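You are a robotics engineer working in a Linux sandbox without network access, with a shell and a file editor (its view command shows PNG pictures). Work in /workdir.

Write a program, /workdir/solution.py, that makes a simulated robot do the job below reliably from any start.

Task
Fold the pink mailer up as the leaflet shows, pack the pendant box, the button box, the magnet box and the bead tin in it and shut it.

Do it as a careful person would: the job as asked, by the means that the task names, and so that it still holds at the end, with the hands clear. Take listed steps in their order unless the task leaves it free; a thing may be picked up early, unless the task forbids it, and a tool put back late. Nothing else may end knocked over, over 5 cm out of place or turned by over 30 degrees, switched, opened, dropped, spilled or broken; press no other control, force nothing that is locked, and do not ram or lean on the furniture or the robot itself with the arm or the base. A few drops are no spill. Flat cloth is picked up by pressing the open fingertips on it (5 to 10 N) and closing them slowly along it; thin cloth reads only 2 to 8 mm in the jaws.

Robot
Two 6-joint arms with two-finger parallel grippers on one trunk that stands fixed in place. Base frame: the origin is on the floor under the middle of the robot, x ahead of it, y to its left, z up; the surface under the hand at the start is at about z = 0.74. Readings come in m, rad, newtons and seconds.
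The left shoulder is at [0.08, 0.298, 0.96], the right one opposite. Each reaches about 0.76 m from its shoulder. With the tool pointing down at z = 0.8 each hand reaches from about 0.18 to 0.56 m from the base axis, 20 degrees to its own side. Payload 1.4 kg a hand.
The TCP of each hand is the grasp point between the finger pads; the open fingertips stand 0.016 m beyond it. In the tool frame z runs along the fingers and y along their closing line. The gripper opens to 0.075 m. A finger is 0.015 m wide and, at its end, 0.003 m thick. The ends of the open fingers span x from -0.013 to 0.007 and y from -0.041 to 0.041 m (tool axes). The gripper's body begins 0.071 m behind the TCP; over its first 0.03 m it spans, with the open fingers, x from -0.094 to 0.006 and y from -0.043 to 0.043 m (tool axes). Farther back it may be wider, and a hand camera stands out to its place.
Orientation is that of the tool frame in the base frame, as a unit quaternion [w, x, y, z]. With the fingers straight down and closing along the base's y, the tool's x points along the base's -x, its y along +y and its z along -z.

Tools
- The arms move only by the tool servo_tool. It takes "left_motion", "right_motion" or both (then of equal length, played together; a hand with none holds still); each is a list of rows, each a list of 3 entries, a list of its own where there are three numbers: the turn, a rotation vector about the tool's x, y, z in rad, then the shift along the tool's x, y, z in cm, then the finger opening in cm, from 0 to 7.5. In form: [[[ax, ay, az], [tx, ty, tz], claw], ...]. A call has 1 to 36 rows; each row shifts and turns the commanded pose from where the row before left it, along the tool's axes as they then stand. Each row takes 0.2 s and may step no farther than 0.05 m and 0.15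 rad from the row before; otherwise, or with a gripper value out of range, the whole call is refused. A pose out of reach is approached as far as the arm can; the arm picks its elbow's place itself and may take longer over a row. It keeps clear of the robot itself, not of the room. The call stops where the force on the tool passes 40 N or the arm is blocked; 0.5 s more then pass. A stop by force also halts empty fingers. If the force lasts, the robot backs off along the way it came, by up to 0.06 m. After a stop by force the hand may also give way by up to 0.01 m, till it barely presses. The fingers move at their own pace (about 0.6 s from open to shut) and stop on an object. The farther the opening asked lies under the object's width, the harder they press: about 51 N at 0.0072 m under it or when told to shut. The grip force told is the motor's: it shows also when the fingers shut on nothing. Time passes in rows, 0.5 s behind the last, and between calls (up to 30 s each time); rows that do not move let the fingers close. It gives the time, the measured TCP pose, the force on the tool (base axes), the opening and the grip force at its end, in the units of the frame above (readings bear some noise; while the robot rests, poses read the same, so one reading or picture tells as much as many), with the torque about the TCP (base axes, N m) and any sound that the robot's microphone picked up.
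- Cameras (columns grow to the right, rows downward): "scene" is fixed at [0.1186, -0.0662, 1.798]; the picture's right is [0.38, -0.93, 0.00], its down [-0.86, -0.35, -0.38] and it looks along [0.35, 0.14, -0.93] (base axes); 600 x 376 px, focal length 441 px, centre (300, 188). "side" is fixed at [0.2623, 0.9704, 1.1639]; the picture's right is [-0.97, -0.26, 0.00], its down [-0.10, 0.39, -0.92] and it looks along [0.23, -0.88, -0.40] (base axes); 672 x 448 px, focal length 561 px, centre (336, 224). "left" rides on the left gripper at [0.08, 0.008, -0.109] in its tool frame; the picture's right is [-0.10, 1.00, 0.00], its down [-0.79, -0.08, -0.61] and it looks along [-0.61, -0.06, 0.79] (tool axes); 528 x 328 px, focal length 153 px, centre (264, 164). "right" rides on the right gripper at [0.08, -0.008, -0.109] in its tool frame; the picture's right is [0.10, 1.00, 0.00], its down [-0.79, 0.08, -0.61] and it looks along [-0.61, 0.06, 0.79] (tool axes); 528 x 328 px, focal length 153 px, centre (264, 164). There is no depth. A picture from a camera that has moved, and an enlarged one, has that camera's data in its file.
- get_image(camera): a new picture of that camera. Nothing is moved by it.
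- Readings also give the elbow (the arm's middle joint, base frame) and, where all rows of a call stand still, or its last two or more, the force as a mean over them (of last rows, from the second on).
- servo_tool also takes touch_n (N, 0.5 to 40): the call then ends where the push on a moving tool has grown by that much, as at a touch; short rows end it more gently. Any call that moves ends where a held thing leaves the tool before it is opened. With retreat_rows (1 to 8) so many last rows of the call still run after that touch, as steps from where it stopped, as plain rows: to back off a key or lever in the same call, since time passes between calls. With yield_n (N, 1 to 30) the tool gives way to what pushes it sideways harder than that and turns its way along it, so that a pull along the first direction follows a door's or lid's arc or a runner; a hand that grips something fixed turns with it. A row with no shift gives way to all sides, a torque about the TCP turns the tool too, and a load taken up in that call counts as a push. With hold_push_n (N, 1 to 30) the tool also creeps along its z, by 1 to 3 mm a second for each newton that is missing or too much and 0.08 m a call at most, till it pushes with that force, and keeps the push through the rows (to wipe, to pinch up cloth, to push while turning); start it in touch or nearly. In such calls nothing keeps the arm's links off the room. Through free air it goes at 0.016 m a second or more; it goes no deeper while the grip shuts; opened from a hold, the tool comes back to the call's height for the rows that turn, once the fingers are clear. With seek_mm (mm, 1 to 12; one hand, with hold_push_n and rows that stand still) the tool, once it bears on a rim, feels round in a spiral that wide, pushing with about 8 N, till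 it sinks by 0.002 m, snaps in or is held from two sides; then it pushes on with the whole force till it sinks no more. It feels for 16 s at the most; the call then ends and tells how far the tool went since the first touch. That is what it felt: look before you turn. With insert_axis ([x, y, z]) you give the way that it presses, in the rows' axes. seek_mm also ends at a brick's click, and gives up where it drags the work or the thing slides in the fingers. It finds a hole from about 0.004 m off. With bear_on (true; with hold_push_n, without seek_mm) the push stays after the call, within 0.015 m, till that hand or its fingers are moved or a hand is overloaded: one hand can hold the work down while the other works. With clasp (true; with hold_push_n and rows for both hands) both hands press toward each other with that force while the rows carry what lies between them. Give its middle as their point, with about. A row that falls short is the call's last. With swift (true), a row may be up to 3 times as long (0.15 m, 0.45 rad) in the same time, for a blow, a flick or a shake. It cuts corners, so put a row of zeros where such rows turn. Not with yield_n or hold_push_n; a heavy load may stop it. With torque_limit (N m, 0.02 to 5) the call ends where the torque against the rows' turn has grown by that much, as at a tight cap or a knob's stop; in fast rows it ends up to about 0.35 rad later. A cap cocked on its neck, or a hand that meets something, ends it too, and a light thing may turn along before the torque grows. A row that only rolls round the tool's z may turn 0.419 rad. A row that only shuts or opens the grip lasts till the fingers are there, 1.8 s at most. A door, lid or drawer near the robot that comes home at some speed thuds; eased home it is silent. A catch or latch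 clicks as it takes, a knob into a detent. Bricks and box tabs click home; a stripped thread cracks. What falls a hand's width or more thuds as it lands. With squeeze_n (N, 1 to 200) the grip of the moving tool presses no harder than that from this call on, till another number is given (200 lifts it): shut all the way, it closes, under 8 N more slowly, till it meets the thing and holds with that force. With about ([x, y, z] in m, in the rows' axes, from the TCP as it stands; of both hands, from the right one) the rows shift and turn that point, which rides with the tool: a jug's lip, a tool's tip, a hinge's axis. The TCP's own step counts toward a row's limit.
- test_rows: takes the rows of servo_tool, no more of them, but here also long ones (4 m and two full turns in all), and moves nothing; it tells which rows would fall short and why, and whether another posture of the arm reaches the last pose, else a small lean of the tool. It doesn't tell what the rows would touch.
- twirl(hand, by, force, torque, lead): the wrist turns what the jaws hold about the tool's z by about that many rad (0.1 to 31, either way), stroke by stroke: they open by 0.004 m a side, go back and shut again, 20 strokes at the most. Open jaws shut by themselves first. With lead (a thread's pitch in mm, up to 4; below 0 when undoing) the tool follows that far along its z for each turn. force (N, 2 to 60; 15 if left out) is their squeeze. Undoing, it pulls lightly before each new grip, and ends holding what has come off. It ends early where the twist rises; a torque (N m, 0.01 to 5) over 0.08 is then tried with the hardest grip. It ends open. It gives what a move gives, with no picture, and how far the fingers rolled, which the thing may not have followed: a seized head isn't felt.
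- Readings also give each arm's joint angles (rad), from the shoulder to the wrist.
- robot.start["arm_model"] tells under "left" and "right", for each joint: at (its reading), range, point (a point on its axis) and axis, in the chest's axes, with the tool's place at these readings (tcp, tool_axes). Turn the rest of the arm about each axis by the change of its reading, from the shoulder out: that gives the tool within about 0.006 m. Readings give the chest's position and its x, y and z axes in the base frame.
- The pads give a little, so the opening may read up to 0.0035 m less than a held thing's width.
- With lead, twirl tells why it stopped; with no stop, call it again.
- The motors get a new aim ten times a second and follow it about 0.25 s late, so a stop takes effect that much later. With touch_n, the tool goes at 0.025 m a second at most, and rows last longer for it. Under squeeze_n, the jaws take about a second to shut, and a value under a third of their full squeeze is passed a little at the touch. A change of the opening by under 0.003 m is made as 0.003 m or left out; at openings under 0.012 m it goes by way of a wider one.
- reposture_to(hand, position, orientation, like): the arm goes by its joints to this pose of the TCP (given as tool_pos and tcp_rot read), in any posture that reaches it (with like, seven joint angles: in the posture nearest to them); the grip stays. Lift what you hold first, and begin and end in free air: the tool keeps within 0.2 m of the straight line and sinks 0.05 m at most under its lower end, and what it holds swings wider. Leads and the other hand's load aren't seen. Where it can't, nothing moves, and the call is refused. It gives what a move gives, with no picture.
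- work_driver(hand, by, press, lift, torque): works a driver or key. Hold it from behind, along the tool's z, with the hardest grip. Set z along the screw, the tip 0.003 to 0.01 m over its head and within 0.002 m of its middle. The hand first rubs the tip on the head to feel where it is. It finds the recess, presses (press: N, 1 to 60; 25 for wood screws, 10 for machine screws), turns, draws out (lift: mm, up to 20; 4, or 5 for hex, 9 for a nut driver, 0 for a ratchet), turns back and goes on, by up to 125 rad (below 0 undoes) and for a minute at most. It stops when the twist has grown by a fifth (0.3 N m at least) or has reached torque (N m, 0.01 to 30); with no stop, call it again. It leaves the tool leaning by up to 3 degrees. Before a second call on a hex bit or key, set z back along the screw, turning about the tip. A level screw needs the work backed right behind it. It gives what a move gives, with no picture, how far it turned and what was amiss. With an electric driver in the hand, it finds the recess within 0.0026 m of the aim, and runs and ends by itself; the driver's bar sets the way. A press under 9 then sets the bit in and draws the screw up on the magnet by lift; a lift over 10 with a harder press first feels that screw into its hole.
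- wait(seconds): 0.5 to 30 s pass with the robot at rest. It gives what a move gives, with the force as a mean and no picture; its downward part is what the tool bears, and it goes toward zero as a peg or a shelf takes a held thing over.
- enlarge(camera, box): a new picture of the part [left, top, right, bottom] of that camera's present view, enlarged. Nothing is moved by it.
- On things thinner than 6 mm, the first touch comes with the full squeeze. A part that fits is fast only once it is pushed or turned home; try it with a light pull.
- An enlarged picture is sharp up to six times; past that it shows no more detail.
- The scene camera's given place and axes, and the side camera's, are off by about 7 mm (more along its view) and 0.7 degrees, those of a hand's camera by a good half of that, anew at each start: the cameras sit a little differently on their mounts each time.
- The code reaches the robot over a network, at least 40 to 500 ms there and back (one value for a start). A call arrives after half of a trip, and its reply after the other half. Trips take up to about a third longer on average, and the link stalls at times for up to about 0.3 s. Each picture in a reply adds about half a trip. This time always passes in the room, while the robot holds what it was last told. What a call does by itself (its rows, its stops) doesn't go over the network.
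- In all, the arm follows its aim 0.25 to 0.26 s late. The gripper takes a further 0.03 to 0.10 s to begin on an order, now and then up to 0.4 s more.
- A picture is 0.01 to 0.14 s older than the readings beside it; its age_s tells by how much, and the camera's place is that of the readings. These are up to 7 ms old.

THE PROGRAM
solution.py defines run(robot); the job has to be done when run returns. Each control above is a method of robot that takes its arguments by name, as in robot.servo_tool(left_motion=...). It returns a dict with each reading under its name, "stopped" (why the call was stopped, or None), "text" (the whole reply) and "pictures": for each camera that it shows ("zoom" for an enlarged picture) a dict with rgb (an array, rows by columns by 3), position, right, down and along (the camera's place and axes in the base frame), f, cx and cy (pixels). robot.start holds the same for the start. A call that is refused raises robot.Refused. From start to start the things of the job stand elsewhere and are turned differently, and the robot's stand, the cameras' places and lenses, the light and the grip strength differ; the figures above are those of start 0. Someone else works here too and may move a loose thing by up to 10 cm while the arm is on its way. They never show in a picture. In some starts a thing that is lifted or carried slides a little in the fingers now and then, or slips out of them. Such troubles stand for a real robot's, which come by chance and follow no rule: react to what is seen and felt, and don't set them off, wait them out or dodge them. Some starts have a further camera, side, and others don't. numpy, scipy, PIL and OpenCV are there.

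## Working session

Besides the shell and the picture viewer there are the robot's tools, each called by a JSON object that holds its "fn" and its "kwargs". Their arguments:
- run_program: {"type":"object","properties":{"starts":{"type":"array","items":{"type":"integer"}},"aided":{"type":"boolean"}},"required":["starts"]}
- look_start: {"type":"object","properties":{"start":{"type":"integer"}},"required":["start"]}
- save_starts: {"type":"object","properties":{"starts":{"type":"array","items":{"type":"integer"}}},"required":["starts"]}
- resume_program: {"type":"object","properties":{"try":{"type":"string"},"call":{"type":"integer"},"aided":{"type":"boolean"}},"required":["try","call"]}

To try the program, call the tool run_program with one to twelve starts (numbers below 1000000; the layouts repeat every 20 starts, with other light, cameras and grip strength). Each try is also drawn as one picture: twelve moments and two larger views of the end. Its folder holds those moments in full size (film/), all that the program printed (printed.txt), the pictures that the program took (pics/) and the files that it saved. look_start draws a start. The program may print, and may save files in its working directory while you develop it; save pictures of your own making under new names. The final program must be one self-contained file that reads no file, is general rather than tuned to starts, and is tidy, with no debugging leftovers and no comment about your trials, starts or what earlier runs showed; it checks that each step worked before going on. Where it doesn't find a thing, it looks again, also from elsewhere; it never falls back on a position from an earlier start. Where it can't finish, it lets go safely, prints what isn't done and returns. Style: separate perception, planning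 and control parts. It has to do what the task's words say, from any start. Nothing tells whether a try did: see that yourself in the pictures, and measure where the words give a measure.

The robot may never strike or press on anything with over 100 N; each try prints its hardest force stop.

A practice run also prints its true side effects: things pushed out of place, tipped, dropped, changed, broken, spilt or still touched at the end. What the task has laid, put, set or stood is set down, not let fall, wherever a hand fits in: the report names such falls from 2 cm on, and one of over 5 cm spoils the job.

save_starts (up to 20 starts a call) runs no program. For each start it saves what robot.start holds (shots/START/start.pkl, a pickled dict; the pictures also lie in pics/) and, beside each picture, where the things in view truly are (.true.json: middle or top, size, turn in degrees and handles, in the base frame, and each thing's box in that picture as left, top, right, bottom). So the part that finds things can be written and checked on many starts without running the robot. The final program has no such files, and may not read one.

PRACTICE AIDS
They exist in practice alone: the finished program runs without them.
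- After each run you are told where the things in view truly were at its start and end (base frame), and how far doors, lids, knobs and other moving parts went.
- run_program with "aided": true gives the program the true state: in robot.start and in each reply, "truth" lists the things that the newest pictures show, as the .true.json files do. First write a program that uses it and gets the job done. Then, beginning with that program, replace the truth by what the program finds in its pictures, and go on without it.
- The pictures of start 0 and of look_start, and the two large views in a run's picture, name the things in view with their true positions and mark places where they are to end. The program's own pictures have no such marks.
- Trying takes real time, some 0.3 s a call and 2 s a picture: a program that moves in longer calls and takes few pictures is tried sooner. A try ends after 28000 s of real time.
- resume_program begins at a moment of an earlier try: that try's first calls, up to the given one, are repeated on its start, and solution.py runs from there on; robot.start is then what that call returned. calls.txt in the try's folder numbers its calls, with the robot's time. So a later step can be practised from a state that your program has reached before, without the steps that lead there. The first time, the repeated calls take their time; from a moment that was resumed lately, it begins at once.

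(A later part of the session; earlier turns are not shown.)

```bash
cd /workdir; ls; wc -l src/*.py dev/*.py
```

```text
__pycache__
dev
log.txt
pics
runs
shots
solution.py
src
start0
     9 src/00_head.py
   241 src/10_geometry.py
   305 src/20_vision.py
    56 src/30_eyes.py
   165 src/35_plan.py
   112 src/40_arms.py
    70 src/50_moves.py
   236 src/60_fold.py
    87 src/70_close.py
    14 src/80_job.py
    13 dev/an_or.py
    79 dev/card.py
    31 dev/chk.py
   119 dev/devx.py
    80 dev/dry.py
    27 dev/e1.py
    19 dev/e2.py
    14 dev/e3.py
    14 dev/e4.py
    22 dev/gen_or.py
    18 dev/geom.py
    14 dev/kin0.py
   133 dev/lib0.py
    39 dev/main.py
    80 dev/model.py
    18 dev/mont.py
   302 dev/old_fold.py
     9 dev/ov.py
    30 dev/rect0.py
    21 dev/x1.py
    23 dev/x2.py
    59 dev/x3.py
  2459 total
```

```bash
cd /workdir; cat src/00_head.py src/10_geometry.py
```

```text
"""Fold the pink mailer, pack the four small things in it and shut it."""
import re
from collections import namedtuple

import cv2
import numpy as np
from scipy import linalg, ndimage, optimize
from scipy.spatial.transform import Rotation


# ----------------------------------------------------------------------------
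# Geometry. Lengths are in mm and angles in degrees; only class Arms and class
# View deal in the robot's own units.
# ----------------------------------------------------------------------------

HANDS = ("left", "right")
SIDE = {"left": -1, "right": 1}  # the hand's side along the mailer's x
OTHER = {"left": "right", "right": "left"}
UP = np.array([0.0, 0.0, 1.0])
TABLE = 740.0

Pose = namedtuple("Pose", "p R w")  # TCP, tool axes (columns), finger opening


class Failure(Exception):
    """A step that could not be done."""


def vec(*values):
    return np.array(values, float)


def unit(v):
    return np.asarray(v, float) / np.linalg.norm(v)


def sin(a):
    return np.sin(np.radians(a))


def cos(a):
    return np.cos(np.radians(a))


def tan(a):
    return np.tan(np.radians(a))


def wrap(a, period=360):
    return (a + period / 2) % period - period / 2


def turn(rotvec):
    return Rotation.from_rotvec(np.radians(rotvec)).as_matrix()


def turn_between(Ra, Rb):
    """The rotation vector, in the axes Ra, that takes Ra to Rb."""
    return np.degrees(Rotation.from_matrix(Ra.T @ Rb).as_rotvec())


def axes(z, x):
    """A frame with this z, and its x as near to the given one as may be."""
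    z = unit(z)
    x = unit(x - z * (z @ x))
    return np.c_[x, np.cross(z, x), z]


def rigid(R=np.eye(3), p=(0, 0, 0)):
    T = np.eye(4)
    T[:3, :3], T[:3, 3] = R, p
    return T


def apply(T, points):
    return np.asarray(points, float) @ T[:3, :3].T + T[:3, 3]


def between(a, b, share):
    """The pose this share of the way from a to b."""
    return Pose(a.p + share * (b.p - a.p), a.R @ turn(share * turn_between(a.R, b.R)), b.w)


def shifted(pose, by, w=None):
    return Pose(pose.p + by, pose.R, pose.w if w is None else w)


def moved(T, pose):
    return Pose(apply(T, pose.p), T[:3, :3] @ pose.R, pose.w)


def nudge(values, pivot):
    """The transform that turns by values[3:] about the pivot and shifts by values[:3]."""
    R = turn(values[3:])
    return rigid(R, pivot - R @ pivot + values[:3])


# ---- the arms

FINGERTIP = vec(2, 0, 16)  # in tool axes, fingers shut
PALM = vec(6, 0, -71)  # the edge of the gripper's body, between the fingers
WRIST = vec(44, 0, 166.3)  # from the wrist's centre to the TCP, in tool axes
TOOL_DOWN = np.diag([-1.0, 1.0, -1.0])
JOINT_LOW = vec(-147.8, -88, 2, -88, -88, -118)
JOINT_HIGH = vec(147.8, 118, 175, 88, 88, 118)
STIFFNESS = vec(180, 350, 240, 14, 16, 9.5) * 1000  # of the joints, N mm per rad


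def shoulder(hand):
    return vec(60, -300 * SIDE[hand], 960)


def joints_for(hand, pose):
    """The joint angles of a pose, and how far (degrees) they are from a limit."""
    wrist = pose.p - pose.R @ WRIST - shoulder(hand)
    base = np.degrees(np.arctan2(wrist[1], wrist[0]))
    local = turn(-base * UP) @ pose.R @ TOOL_DOWN
    pitch, swing, roll = Rotation.from_matrix(local).as_euler("YXZ", degrees=True)
    out = np.hypot(wrist[0], wrist[1]) - 20 + 74 * sin(pitch)
    up = wrist[2] + 74 * cos(pitch)
    upper, fore, span = 264, np.hypot(245, 60), np.hypot(out, up)
    bend = np.degrees(np.arccos(np.clip((span**2 - upper**2 - fore**2) / (2 * upper * fore), -1, 1)))
    lift = np.degrees(np.arctan2(out, up) - np.arctan2(fore * sin(bend), upper + fore * cos(bend)))
    elbow = bend + np.degrees(np.arctan2(60, 245))
    q = vec(base, lift, elbow, pitch - lift - elbow + 180, swing, roll)
    return q, min((q - JOINT_LOW).min(), (JOINT_HIGH - q).min(), (upper + fore - span) / 2)


def links(hand, q):
    """The frames of the six links, each with its origin on its joint's axis, and the tool's."""
    steps = ((shoulder(hand), q[0] * UP), ((20, 0, 0), (0, q[1], 0)), ((0, 0, 264), (0, q[2], 0)),
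             ((-60, 0, 245), (0, q[3] - 180, 0)), ((0, 0, -74), (q[4], 0, 0)), ((0, 0, 0), q[5] * UP))
    frames, T = [], np.eye(4)
    for offset, rotation in steps:
        T = T @ rigid(turn(rotation), offset)
        frames.append(T)
    return frames + [T @ rigid(TOOL_DOWN, TOOL_DOWN @ WRIST)]


def jacobian(hand, q, point):
    """How a point of the tool shifts (mm) and the tool turns (rad) per rad of each joint."""
    spins = [T[:3, axis] for T, axis in zip(links(hand, q), (2, 1, 1, 1, 0, 2))]
    return np.array([np.r_[np.cross(spin, point - T[:3, 3]), spin] for T, spin in zip(links(hand, q), spins)]).T


def misreading(hand, q, errors):
    """From the tool's pose as read to the true one. errors: the shoulder's shift and the joints' offsets."""
    return rigid(p=errors[:3]) @ links(hand, q + errors[3:])[-1] @ np.linalg.inv(links(hand, q)[-1])


def fingertip(pose, finger=0):
    """The tip of finger +1 or -1 (by the tool's y), or the middle between them."""
    return pose.p + pose.R @ (FINGERTIP + vec(0, finger * pose.w / 2, 0))


def loaded(hand, pose, force, finger=0, point=None):
    """What to tell the soft arm, so that it stands at the pose while a fingertip, or a point of the tool, exerts the force."""
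    q = joints_for(hand, pose)[0]
    give = jacobian(hand, q, fingertip(pose, finger) if point is None else pose.p + pose.R @ point)[:3].T @ force / STIFFNESS
    free, told = links(hand, q)[-1], links(hand, q + np.degrees(give))[-1]
    return Pose(pose.p + told[:3, 3] - free[:3, 3], told[:3, :3], pose.w)


# ---- the mailer. Its frame: x along the front wall, y toward the lid, z up.

BOARD = 3.0
FRONT, RIM, SIDE_FOLD, EAR_FOLD, WING_FOLD = 51.5, 128.8, 83.2, 79.8, 72.0
TUCK_FOLD, TOP_FOLD, INNER_FOLD, INNER_EDGE = 228.0, 160.3, 167.1, 241.5
WALL = RIM - FRONT

Panel = namedtuple("Panel", "parent fold outward outline")


def make_panels():
    """Each panel's parent, a point of its fold, the way it extends, and its outline when flat."""
    def mirrored(points, sx=1, sy=1):
        return np.array(points, float) * (sx, sy)

    def about_x(half):
        return np.r_[mirrored(half), mirrored(half, sx=-1)[::-1]]

    def about_y(half):
        return np.r_[mirrored(half), mirrored(half, sy=-1)[::-1]]

    ear = [(80, 55), (123, 55), (127, 59), (127, 110.5), (103, 125), (80, 127)]
    wing = [(72, 223.5), (140, 198.5), (140, 174.5), (127, 160), (116.5, 150), (98, 138.5), (82, 133), (72, 131.5)]
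    tuck = [(67.5, TUCK_FOLD), (67.5, 281), (66, 289), (61.6, 295), (55, 299.5), (47.5, 301)]
    panels = {
        "base": Panel(None, None, None, about_x([(SIDE_FOLD, -FRONT), (SIDE_FOLD, FRONT)])),
        "front": Panel("base", (0, -FRONT), (0, -1), about_x([(80.5, -FRONT), (80.5, -RIM)])),
        "back": Panel("base", (0, FRONT), (0, 1), about_x([(80.5, FRONT), (80.5, RIM)])),
        "lid": Panel("back", (0, RIM), (0, 1), about_x([(72.7, RIM), (72.7, TUCK_FOLD)])),
        "tuck": Panel("lid", (0, TUCK_FOLD), (0, 1), about_x(tuck)),
    }
    for hand, s in SIDE.items():
        for name, parent, fold, outline in (
                ("front ear", "front", EAR_FOLD, mirrored(ear, sy=-1)),
                ("back ear", "back", EAR_FOLD, ear),
                ("wing", "lid", WING_FOLD, wing),
                ("outer", "base", SIDE_FOLD, about_y([(SIDE_FOLD, 53), (TOP_FOLD, 53)])),
                ("top", hand + " outer", TOP_FOLD, about_y([(TOP_FOLD, 53), (INNER_FOLD, 49)])),
                ("inner", hand + " top", INNER_FOLD, about_y([(INNER_FOLD, 48.7), (INNER_EDGE, 46)]))):
            panels[f"{hand} {name}"] = Panel(parent, (s * fold, 0), (s, 0), mirrored(outline, sx=s))
    return panels


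PANELS = make_panels()


class Mailer:
    """Where the mailer lies and how far each of its panels is folded."""

    def __init__(self, origin, yaw, folds=None):
        self.origin, self.yaw = vec(*origin), float(yaw)
        self.folds = {name: 0.0 for name in PANELS if name != "base"}
        self.folds.update(folds or {})

    def copy(self):
        return Mailer(self.origin, self.yaw, self.folds)

    def folded(self, folds):
        return Mailer(self.origin, self.yaw, {**self.folds, **folds})

    def frame(self):
        return rigid(turn(self.yaw * UP), self.origin)

    def world(self, point):
        return apply(self.frame(), point)

    def direction(self, v):
        return turn(self.yaw * UP) @ np.asarray(v, float)

    def local(self, point):
        return (np.asarray(point, float) - self.origin) @ turn(self.yaw * UP)

    def panel_frames(self):
        """For each panel, the transform from the flat blank's frame to the world."""
        frames = {"base": self.frame()}
        for name, (parent, fold, outward, _) in PANELS.items():
            if parent:
                R = turn(vec(outward[1], -outward[0], 0) * self.folds[name])
                pivot = vec(*fold, BOARD / 2)
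                frames[name] = frames[parent] @ rigid(R, pivot - R @ pivot)
        return frames

    def tool(self, tip, pointing, camera, w=0.0, finger=0, panel=None):
        """The pose with a fingertip at tip. All is given in the mailer's frame, or as on a panel of the flat blank."""
        R = axes(pointing, vec(*camera))
        pose = Pose(tip - R @ (FINGERTIP + vec(0, finger * w / 2, 0)), R, float(w))
        return moved(self.panel_frames()[panel] if panel else self.frame(), pose)
```

```bash
cd /workdir; cat src/20_vision.py src/30_eyes.py
```

```text
# ----------------------------------------------------------------------------
# Perception
# ----------------------------------------------------------------------------

class View:
    """A picture with its camera. A hand's camera comes with the hand's pose as it was read."""

    def __init__(self, picture, name="scene", pose=None):
        self.name, self.pose = name, pose
        self.rgb = np.asarray(picture["rgb"], np.float32)
        self.f, self.centre = picture["f"], vec(picture["cx"], picture["cy"])
        self.given = rigid(np.c_[picture["right"], picture["down"], picture["along"]], 1000 * vec(*picture["position"]))
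        self.camera = self.given
        self.joints = joints_for(name, pose)[0] if pose else None
        self.hidden = np.zeros(self.rgb.shape[:2], np.uint8)
        smooth = cv2.GaussianBlur(self.rgb, (0, 0), 0.8)
        red, green, blue = np.moveaxis(smooth, -1, 0)
        self.pink = (red + blue - 2 * green) / (red + green + blue + 60)

    def placed(self, errors, play=np.zeros(6)):
        """The camera's true pose, from the known errors and what this picture alone is off by."""
        if self.pose is None:
            return nudge(errors[self.name] + play, self.given[:3, 3]) @ self.given
        mounted = self.given @ nudge(errors[self.name + " mount"], 0 * UP)
        return nudge(play, self.pose.p) @ misreading(self.name, self.joints, errors[self.name]) @ mounted

    def project(self, points, camera=None):
        camera = self.camera if camera is None else camera
        seen = (np.asarray(points, float) - camera[:3, 3]) @ camera[:3, :3]
        return self.centre + self.f * seen[..., :2] / np.maximum(seen[..., 2:], 1.0)

    def rays(self, pixels):
        flat = (np.asarray(pixels, float) - self.centre) / self.f
        return np.concatenate([flat, np.ones_like(flat[..., :1])], -1) @ self.camera[:3, :3].T

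    def on_plane(self, pixels, z):
        rays = self.rays(pixels)
        return self.camera[:3, 3] + rays * ((z - self.camera[2, 3]) / rays[..., 2:])

    def sample(self, image, pixels, order=1, outside=0.0):
        """Pixel (i, j) covers the columns i to i + 1 and the rows j to j + 1."""
        return ndimage.map_coordinates(image, [pixels[..., 1] - 0.5, pixels[..., 0] - 0.5], order=order, cval=outside)

    def hide(self, solids, margin):
        """Marks what these convex solids cover, widened by a margin in mm."""
        for corners in solids:
            depth = (corners - self.camera[:3, 3]) @ self.camera[:3, 2]
            if (depth > 15).sum() > 2:
                hull = cv2.convexHull(np.clip(self.project(corners[depth > 15]), -5000, 5000).astype(np.int32))
                cv2.fillConvexPoly(self.hidden, hull, 1)
                cv2.polylines(self.hidden, [hull], True, 1, int(np.clip(2 * margin * self.f / depth[depth > 15].mean(), 1, 60)))


def gripper_solids(hand, w):
    """Convex pieces of a gripper, in tool axes."""
    def block(*spans):
        return np.array(np.meshgrid(*spans), float).reshape(3, -1).T

    blade = ([(7, 0, 16), (-3, 0, 16), (7, 3, 16), (-3, 3, 16), (7, 0, -9), (-23, 0, -9), (7, 7, -9), (-23, 5, -9)],
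             [(7, 0, -9), (-23, 0, -9), (7, 7, -9), (-23, 5, -9), (7, 0, -46), (-62, 0, -46), (7, 22, -46), (-62, 14, -46)],
             [(7, 0, -46), (-62, 0, -46), (7, 22, -46), (-62, 14, -46), (7, 0, -71), (7, 30, -71), (-92, 0, -58), (-92, 18, -71)])
    solids = [np.array(piece, float) * (1, f, 1) + (0, f * w / 2, 0) for f in (1, -1) for piece in blade]
    stalk = -8 * SIDE[hand]
    return solids + [block((-90, 6), (-45, 45), (-88, -71)), block((-73, -15), (-29, 29), (-135, -88)),
                     block((-20, 85), (stalk - 6, stalk + 6), (-134, -120)), block((70, 106), (stalk - 14, stalk + 14), (-135, -105))]


def arm_solids(hand, pose):
    """Convex pieces of a whole arm, in the world."""
    def rod(a, b, radius):
        ring = np.array([(cos(t), sin(t), 0) for t in range(0, 360, 45)]) @ axes(vec(*b) - a, vec(3, 5, 8)).T * radius * 1.08
        return np.r_[ring + a, ring + b]

    frames = links(hand, joints_for(hand, pose)[0])
    rods = ((1, (0, 0, 0), (0, 0, 264), 34), (1, (0, -48, 264), (0, 48, 264), 34), (2, (0, 0, 0), (-60, 0, 55), 33),
            (2, (-60, 0, 45), (-60, 0, 245), 28), (3, (0, -35, 0), (0, 35, 0), 30), (3, (25, 0, -20), (25, 0, -55), 28),
            (3, (38, 0, -74), (92, 0, -74), 29), (4, (0, 0, 28), (0, 0, -36), 30))
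    return ([apply(frames[link], rod(a, b, radius)) for link, a, b, radius in rods]
            + [apply(rigid(pose.R, pose.p), piece) for piece in gripper_solids(hand, pose.w)])


class Slab:
    """A panel as a convex solid, with points along the outlines of its two faces."""

    def __init__(self, name):
        outline = PANELS[name].outline
        folds = [p for n, p in PANELS.items() if p.parent and name in (n, p.parent)]
        planes, pink, points, tangents = [(0, 0, 1, -BOARD), (0, 0, -1, 0)], [True, True], [], []
        for a, b in zip(outline, np.roll(outline, -1, 0)):
            along = unit(b - a)
            out = vec(along[1], -along[0])
            out *= np.sign(out @ (a - outline.mean(0)))
            planes.append((*out, 0, -out @ a))
            pink.append(any(abs(out @ p.outward) > 0.999 and abs((a - p.fold) @ p.outward) < 1 for p in folds))
            count = int(np.linalg.norm(b - a) / 5)
            for share in (np.arange(count) + 0.5) / max(count, 1):
                x, y = a + share * (b - a)
                if not (name == "front" and abs(x) < 13 and y < -RIM + 1 or name.endswith("inner") and abs(y) < 11):
                    points += [(x, y, 0), (x, y, BOARD)]
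                    tangents += [(*along, 0)] * 2
        self.planes, self.pink = np.array(planes, float), np.array(pink)
        self.points, self.tangents = np.reshape(points, (-1, 3)), np.reshape(tangents, (-1, 3))


SLABS = {name: Slab(name) for name in PANELS}


def cast(frames, origin, rays):
    """For each ray, the depth at which it meets the mailer and whether it meets a pink face there."""
    depth, pink = np.full(len(rays), np.inf), np.zeros(len(rays), bool)
    for name, slab in SLABS.items():
        R, p = frames[name][:3, :3], frames[name][:3, 3]
        rate = rays @ (R @ slab.planes[:, :3].T)
        rate[np.abs(rate) < 1e-9] = 1e-9
        crossing = -(slab.planes[:, :3] @ (R.T @ (origin - p)) + slab.planes[:, 3]) / rate
        entering = np.where(rate < 0, crossing, -np.inf)
        enter = entering.max(1)
        hit = (enter < np.where(rate > 0, crossing, np.inf).min(1)) & (enter > 0) & (enter < depth)
        depth[hit], pink[hit] = enter[hit], slab.pink[entering.argmax(1)[hit]]
    return depth, pink


OUTLINE_OWNER = np.array([name for name, slab in SLABS.items() for _ in slab.points])


def outline_points(frames, ahead=0.0):
    return np.concatenate([apply(frames[name], slab.points + ahead * slab.tangents) for name, slab in SLABS.items()])


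def pink_borders(view, box):
    """The outline points at which the view should show pink ending: index, pixel, way out of the pink, pixels per mm."""
    frames = box.panel_frames()
    points = outline_points(frames)
    pixels = view.project(points)
    tangents = view.project(outline_points(frames, 1.0)) - pixels
    length = np.linalg.norm(tangents, axis=1)
    depth = (points - view.camera[:3, 3]) @ view.camera[:3, 2]
    index = np.flatnonzero((depth > 25) & (length * depth / view.f > 0.25) & (view.sample(view.hidden, pixels, 0, 1) == 0))
    pixels, depth = pixels[index], depth[index]
    normals = tangents[index, ::-1] * (1, -1) / length[index, None]
    wide = np.maximum(1.5, 2.6 * view.f / depth)[:, None]
    sides = [cast(frames, view.camera[:3, 3], view.rays(pixels + step * normals)) for step in (-wide, -1.5, -0.3, 0.3, 1.5, wide)]
    far, pink = np.array([side[0] for side in sides]), np.array([side[1] for side in sides])
    slit = pink[0] & pink[5] & (np.abs(far[0] - depth) < 10) & (np.abs(far[5] - depth) < 10)
    keep = (np.minimum(far[2], far[3]) > depth - 6) & (pink[1] == pink[2]) & (pink[3] == pink[4]) & (pink[2] != pink[3]) & ~slit
    return index[keep], pixels[keep], (normals * np.where(pink[2], 1, -1)[:, None])[keep], view.f / depth[keep]


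def find_steps(view, pixels, normals, reach):
    """Along each normal, within reach (pixels), the offset of the best fall from pink, and its strength."""
    offsets = np.arange(-int(reach.max()) - 2, int(reach.max()) + 3)
    line = pixels[:, None] + offsets[:, None] * normals[:, None]
    across = normals[:, None, ::-1] * (1, -1)
    profile = sum(view.sample(view.pink, line + k * across) for k in (-1.5, 0, 1.5)) / 3
    fall = profile[:, :-2] - profile[:, 2:]
    fall[view.sample(view.hidden, line[:, 1:-1], 0, 1) > 0] = 0
    merit = np.minimum(fall, 0.08 + fall / 10) * np.exp(-(offsets[1:-1] / reach[:, None]) ** 2)
    merit[:, [0, -1]] = -1
    merit[:, 1:-1][(fall[:, 1:-1] < fall[:, :-2]) | (fall[:, 1:-1] < fall[:, 2:])] = -1
    rows, best = np.arange(len(pixels)), np.clip(merit.argmax(1), 1, fall.shape[1] - 2)
    before, peak, after = (fall[rows, best + k] for k in (-1, 0, 1))
    fine = np.clip((after - before) / np.maximum(2 * (2 * peak - before - after), 1e-6), -0.5, 0.5)
    found = offsets[1:-1][best] + fine
    return found, np.where(np.abs(found) <= reach, np.clip((peak - 0.012) / 0.03, 0, 1), 0)


class Fit:
    """Fits the mailer, and if asked the robot's errors, to the borders of the pink in some views.

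    spread names the mailer's unknowns ("x", "y", "yaw" or a panel) with the standard deviations of their first
    guesses. With doubt, the covariance of the errors that LEARNED lists, these are fitted too."""

    LEARNED = [("scene", k) for k in range(6)] + [(hand, k) for hand in HANDS for k in range(9)]
    PLAY = vec(1.2, 1.2, 1.0, 0.2, 0.2, 0.2)  # of a hand's camera, from picture to picture

    def __init__(self, box, views, errors, spread, doubt=None):
        self.start, self.views, self.known = box.copy(), views, errors
        spread = {**spread, **{(i, k): self.PLAY[k] for i, view in enumerate(views) if view.pose for k in range(6)}}
        self.names, self.prior = list(spread), np.diag(vec(*spread.values()) ** -2.0)
        if doubt is not None:
            self.names, self.prior = self.LEARNED + self.names, linalg.block_diag(np.linalg.inv(doubt), self.prior)
        self.values = np.zeros(len(self.names))

    def state(self, values):
        """The mailer, the errors, and each view's play."""
        box, errors = self.start.copy(), {name: known.copy() for name, known in self.known.items()}
        errors.update({i: np.zeros(6) for i in range(len(self.views))})
        for name, value in zip(self.names, values):
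            if isinstance(name, tuple):
                errors[name[0]][name[1]] += value
            elif name in box.folds:
                box.folds[name] += value
            elif name == "yaw":
                box.yaw += value
            else:
                box.origin["xyz".index(name)] += value
        return box, errors

    def measure(self, reach):
        """Looks for each border within reach (mm). Gives their outline indices, misses (pixels),
        tolerances, strengths, and how the misses change with the unknowns."""
        self.box, self.errors = self.state(self.values)
        points = outline_points(self.box.panel_frames())
        others = [self.state(self.values + 0.1 * e) for e in np.eye(len(self.names))]
        shifts = {k: outline_points(box.panel_frames()) for k, (box, _) in enumerate(others) if isinstance(self.names[k], str)}
        found = [(np.zeros(0, int), *np.zeros((3, 0)), np.zeros((0, len(self.names))))]
        for i, view in enumerate(self.views):
            view.camera = view.placed(self.errors, self.errors[i])
            index, pixels, normals, scale = pink_borders(view, self.box)
            if len(index):
                offsets, strength = find_steps(view, pixels, normals, np.clip(reach * scale, 2.5, 80))
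                slopes = np.zeros((len(index), len(self.names)))
                for k, (name, (_, errors)) in enumerate(zip(self.names, others)):
                    if k in shifts:
                        slopes[:, k] = ((view.project(shifts[k][index]) - pixels) * normals).sum(1) / 0.1
                    elif name[0] in (i, view.name):
                        slopes[:, k] = ((view.project(points[index], view.placed(errors, errors[i])) - pixels) * normals).sum(1) / 0.1
                found.append((index, -offsets, np.hypot(0.5, max(reach / 3, 0.8) * scale), strength, slopes))
        return [np.concatenate(part) for part in zip(*found)]

    def refine(self, reaches=(14, 10, 6, 4, 2.5, 2.5)):
        for reach in reaches:
            _, miss, noise, strength, slopes = self.measure(reach)
            step = np.zeros(len(self.names))
            for _ in range(5):
                trust = strength / (1 + ((miss + slopes @ step) / noise) ** 2) ** 2 / (2 * noise) ** 2
                normal = slopes.T @ (slopes * trust[:, None]) + self.prior
                step = -np.linalg.solve(normal, slopes.T @ (trust * miss) + self.prior @ self.values)
            self.values = self.values + step
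        self.covariance = np.linalg.inv(normal)
        self.deviation = dict(zip(self.names, np.sqrt(np.diag(self.covariance))))
        index, miss, noise, strength, _ = self.measure(2.5)
        good = strength * np.exp(-(miss / noise / 1.8) ** 2)
        self.agreement = {name: (good[OUTLINE_OWNER[index] == name].sum(), (OUTLINE_OWNER[index] == name).sum()) for name in PANELS}
        return self

    def score(self, names=PANELS):
        """The share of these panels' expected borders that were found."""
        good, count = np.reshape([self.agreement[name] for name in names], (-1, 2)).sum(0)
        return good / (count + 5)


def finger_outline(w):
    """Points along the open fingers' outline as their own camera sees it, and the outline's direction there."""
    corners = np.array([(6.7, 19.25, -42), (6.7, 6.3, -11), (6.7, 2.2, 14), (6.7, 0, 14), (-7.7, 0, 14), (-26.1, 0, -11), (-39.2, 0, -32)])
    sides = ((0, np.linspace(0.1, 0.85, 8)), (1, np.linspace(0.2, 0.85, 5)), (2, [0.5, 0.6]),
             (4, np.linspace(0.15, 0.9, 6)), (5, np.linspace(0.2, 0.9, 4)))
    points = np.array([corners[k] + t * (corners[k + 1] - corners[k]) for k, shares in sides for t in shares]) + (0, w / 2, 0)
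    along = np.array([unit(corners[k + 1] - corners[k]) for k, shares in sides for _ in shares])
    return np.r_[points, points * (1, -1, 1)], np.r_[along, along * (-1, 1, -1)]


def fit_mount(views):
    """How a hand's camera sits off its given place, from where it shows the open fingers."""
    view, mount = views[0], np.zeros(6)
    light = cv2.GaussianBlur(np.mean([v.rgb.max(2) for v in views], 0), (0, 0), 0.6)
    points, along = finger_outline(view.pose.w)
    in_tool = np.linalg.inv(rigid(view.pose.R, view.pose.p)) @ view.given

    def seen(values, ahead=0):
        return view.project(points + ahead * along, in_tool @ nudge(values, 0 * UP))

    for reach in (10, 6, 3, 2.5):
        normals = np.array([unit(t[::-1] * (-1, 1)) for t in seen(mount, 1) - seen(mount)])
        offsets = np.arange(-reach, reach + 0.01, 0.25)
        profile = view.sample(light, seen(mount)[:, None] + offsets[:, None] * normals[:, None])
        rise = profile[:, 4:] - profile[:, :-4]
        found = seen(mount) + offsets[2:-2][rise.argmax(1), None] * normals
        strength = np.clip((rise.max(1) - 6) / 12, 0, 1)
        mount = optimize.least_squares(lambda m: np.r_[((seen(m) - found) * normals).sum(1) * strength / 0.5, m / (2, 2, 5, 0.3, 0.3, 0.3)],
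                                       mount, loss="soft_l1").x
    return mount


class Plan:
    """The table as seen from straight above, in cells of some mm: rows along x, columns along y."""

    def __init__(self, cell):
        self.cell, self.low = cell, vec(-50, -700)
        x, y = np.meshgrid(np.arange(-50, 950, cell), np.arange(-700, 750, cell), indexing="ij")
        self.places = np.stack([x, y], -1) + cell / 2

    def draw(self, view, image, z=TABLE):
        """A picture's values in each cell, and whether the view shows the cell."""
        pixels = view.project(np.concatenate([self.places, np.full_like(self.places[..., :1], z)], -1))
        layers = [view.sample(layer, pixels) for layer in np.moveaxis(np.atleast_3d(image), -1, 0)]
        return np.squeeze(np.stack(layers, -1)), view.sample(view.hidden, pixels, 0, 1) == 0


def search_blank(view):
    """Where the flat blank's shape best matches the pink in a view of the whole table."""
    plan, best, half = Plan(5.0), (-np.inf, None), 70
    pink, shown = plan.draw(view, view.pink)
    votes = (np.clip((pink - np.median(pink[shown]) - 0.05) / 0.025, -1, 1) * shown).astype(np.float32)
    votes = np.pad(votes, half)
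    for yaw in range(-180, 180, 3):
        shape = np.zeros((2 * half + 1, 2 * half + 1), np.float32)
        for panel in PANELS.values():
            cells = panel.outline @ turn(yaw * UP)[:2, :2].T / plan.cell + half
            cv2.fillPoly(shape, [np.round(cells[:, ::-1] * 8).astype(np.int32)], 1, shift=3)
        match = cv2.matchTemplate(votes, shape, cv2.TM_CCORR)
        if match.max() > best[0]:
            best = match.max(), Mailer((*plan.places[np.unravel_index(match.argmax(), match.shape)], TABLE), yaw)
    return best[1]


class Eyes:
    """Takes the pictures, learns the errors of the cameras and the arms, and follows the mailer."""

    def __init__(self, arms):
        self.arms, self.errors = arms, arms.errors
        start = arms.robot.start["pictures"]
        self.errors["scene"] = np.zeros(6)
        self.doubt = np.diag(vec(5, 5, 8, 0.5, 0.5, 0.5, *[7, 7, 4, 0.6, 1, 1, 1.8, 1.8, 2] * 2) ** 2)
        self.whole = View(start["scene"])
        self.open_hand = {hand: [View(start[hand], hand, arms.as_read(hand))] for hand in HANDS}
        for hand in HANDS:
            self.errors[hand + " mount"] = fit_mount(self.open_hand[hand])

    def prepare(self, picture, name):
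        """A view with its camera set right and the arms hidden."""
        view = View(picture, name, self.arms.as_read(name) if name in HANDS else None)
        view.camera = view.placed(self.errors)
        for hand in HANDS:
            solids = arm_solids(hand, self.arms.pose(hand))
            view.hide(solids[8:16] if hand == name else solids, 3 if hand == name else 10)
        return view

    def take(self, name):
        return self.prepare(self.arms.call("get_image", camera=name)["pictures"][name], name)

    def close_up(self, points, margin=30):
        """An enlarged view of these points by the scene camera."""
        height, width = self.whole.hidden.shape
        corners = np.concatenate([points + margin * vec(x, y, 0) for x in (-1, 1) for y in (-1, 1)])
        pixels = self.whole.project(corners, self.whole.placed(self.errors))
        low, high = np.clip([pixels.min(0), pixels.max(0)], 0, (width, height)).astype(int).tolist()
        return self.prepare(self.arms.call("enlarge", camera="scene", box=low + high)["pictures"]["zoom"], "scene")

    def views(self, box, hands=HANDS):
        return [self.close_up(outline_points(box.panel_frames()))] + [self.take(hand) for hand in hands]

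    def find_flat(self, box=None):
        """The flat blank, or None. Each sight of it also tells more about the errors."""
        for guess in (box, None) if box else (None,):
            guess = guess or search_blank(self.take("scene"))
            views = self.views(guess)
            fit = Fit(guess, views, self.errors, {"x": 25, "y": 25, "yaw": 5}, self.doubt).refine((30, 20, 14, 10, 6, 4, 2.5, 2.5))
            seen(self, fit)
            if fit.score() > 0.5:
                self.errors.update({name: fit.errors[name] for name in ("scene",) + HANDS})
                self.doubt = fit.covariance[:len(self.doubt), :len(self.doubt)]
                return fit.box
        return None

    def follow(self, box, spread):
        views = self.views(box)
        fit = Fit(box, views, self.errors, {"x": 10, "y": 10, "yaw": 3, **spread}).refine((20, 14, 10, 6, 4, 2.5, 2.5))
        seen(self, fit)
        return fit.box
```

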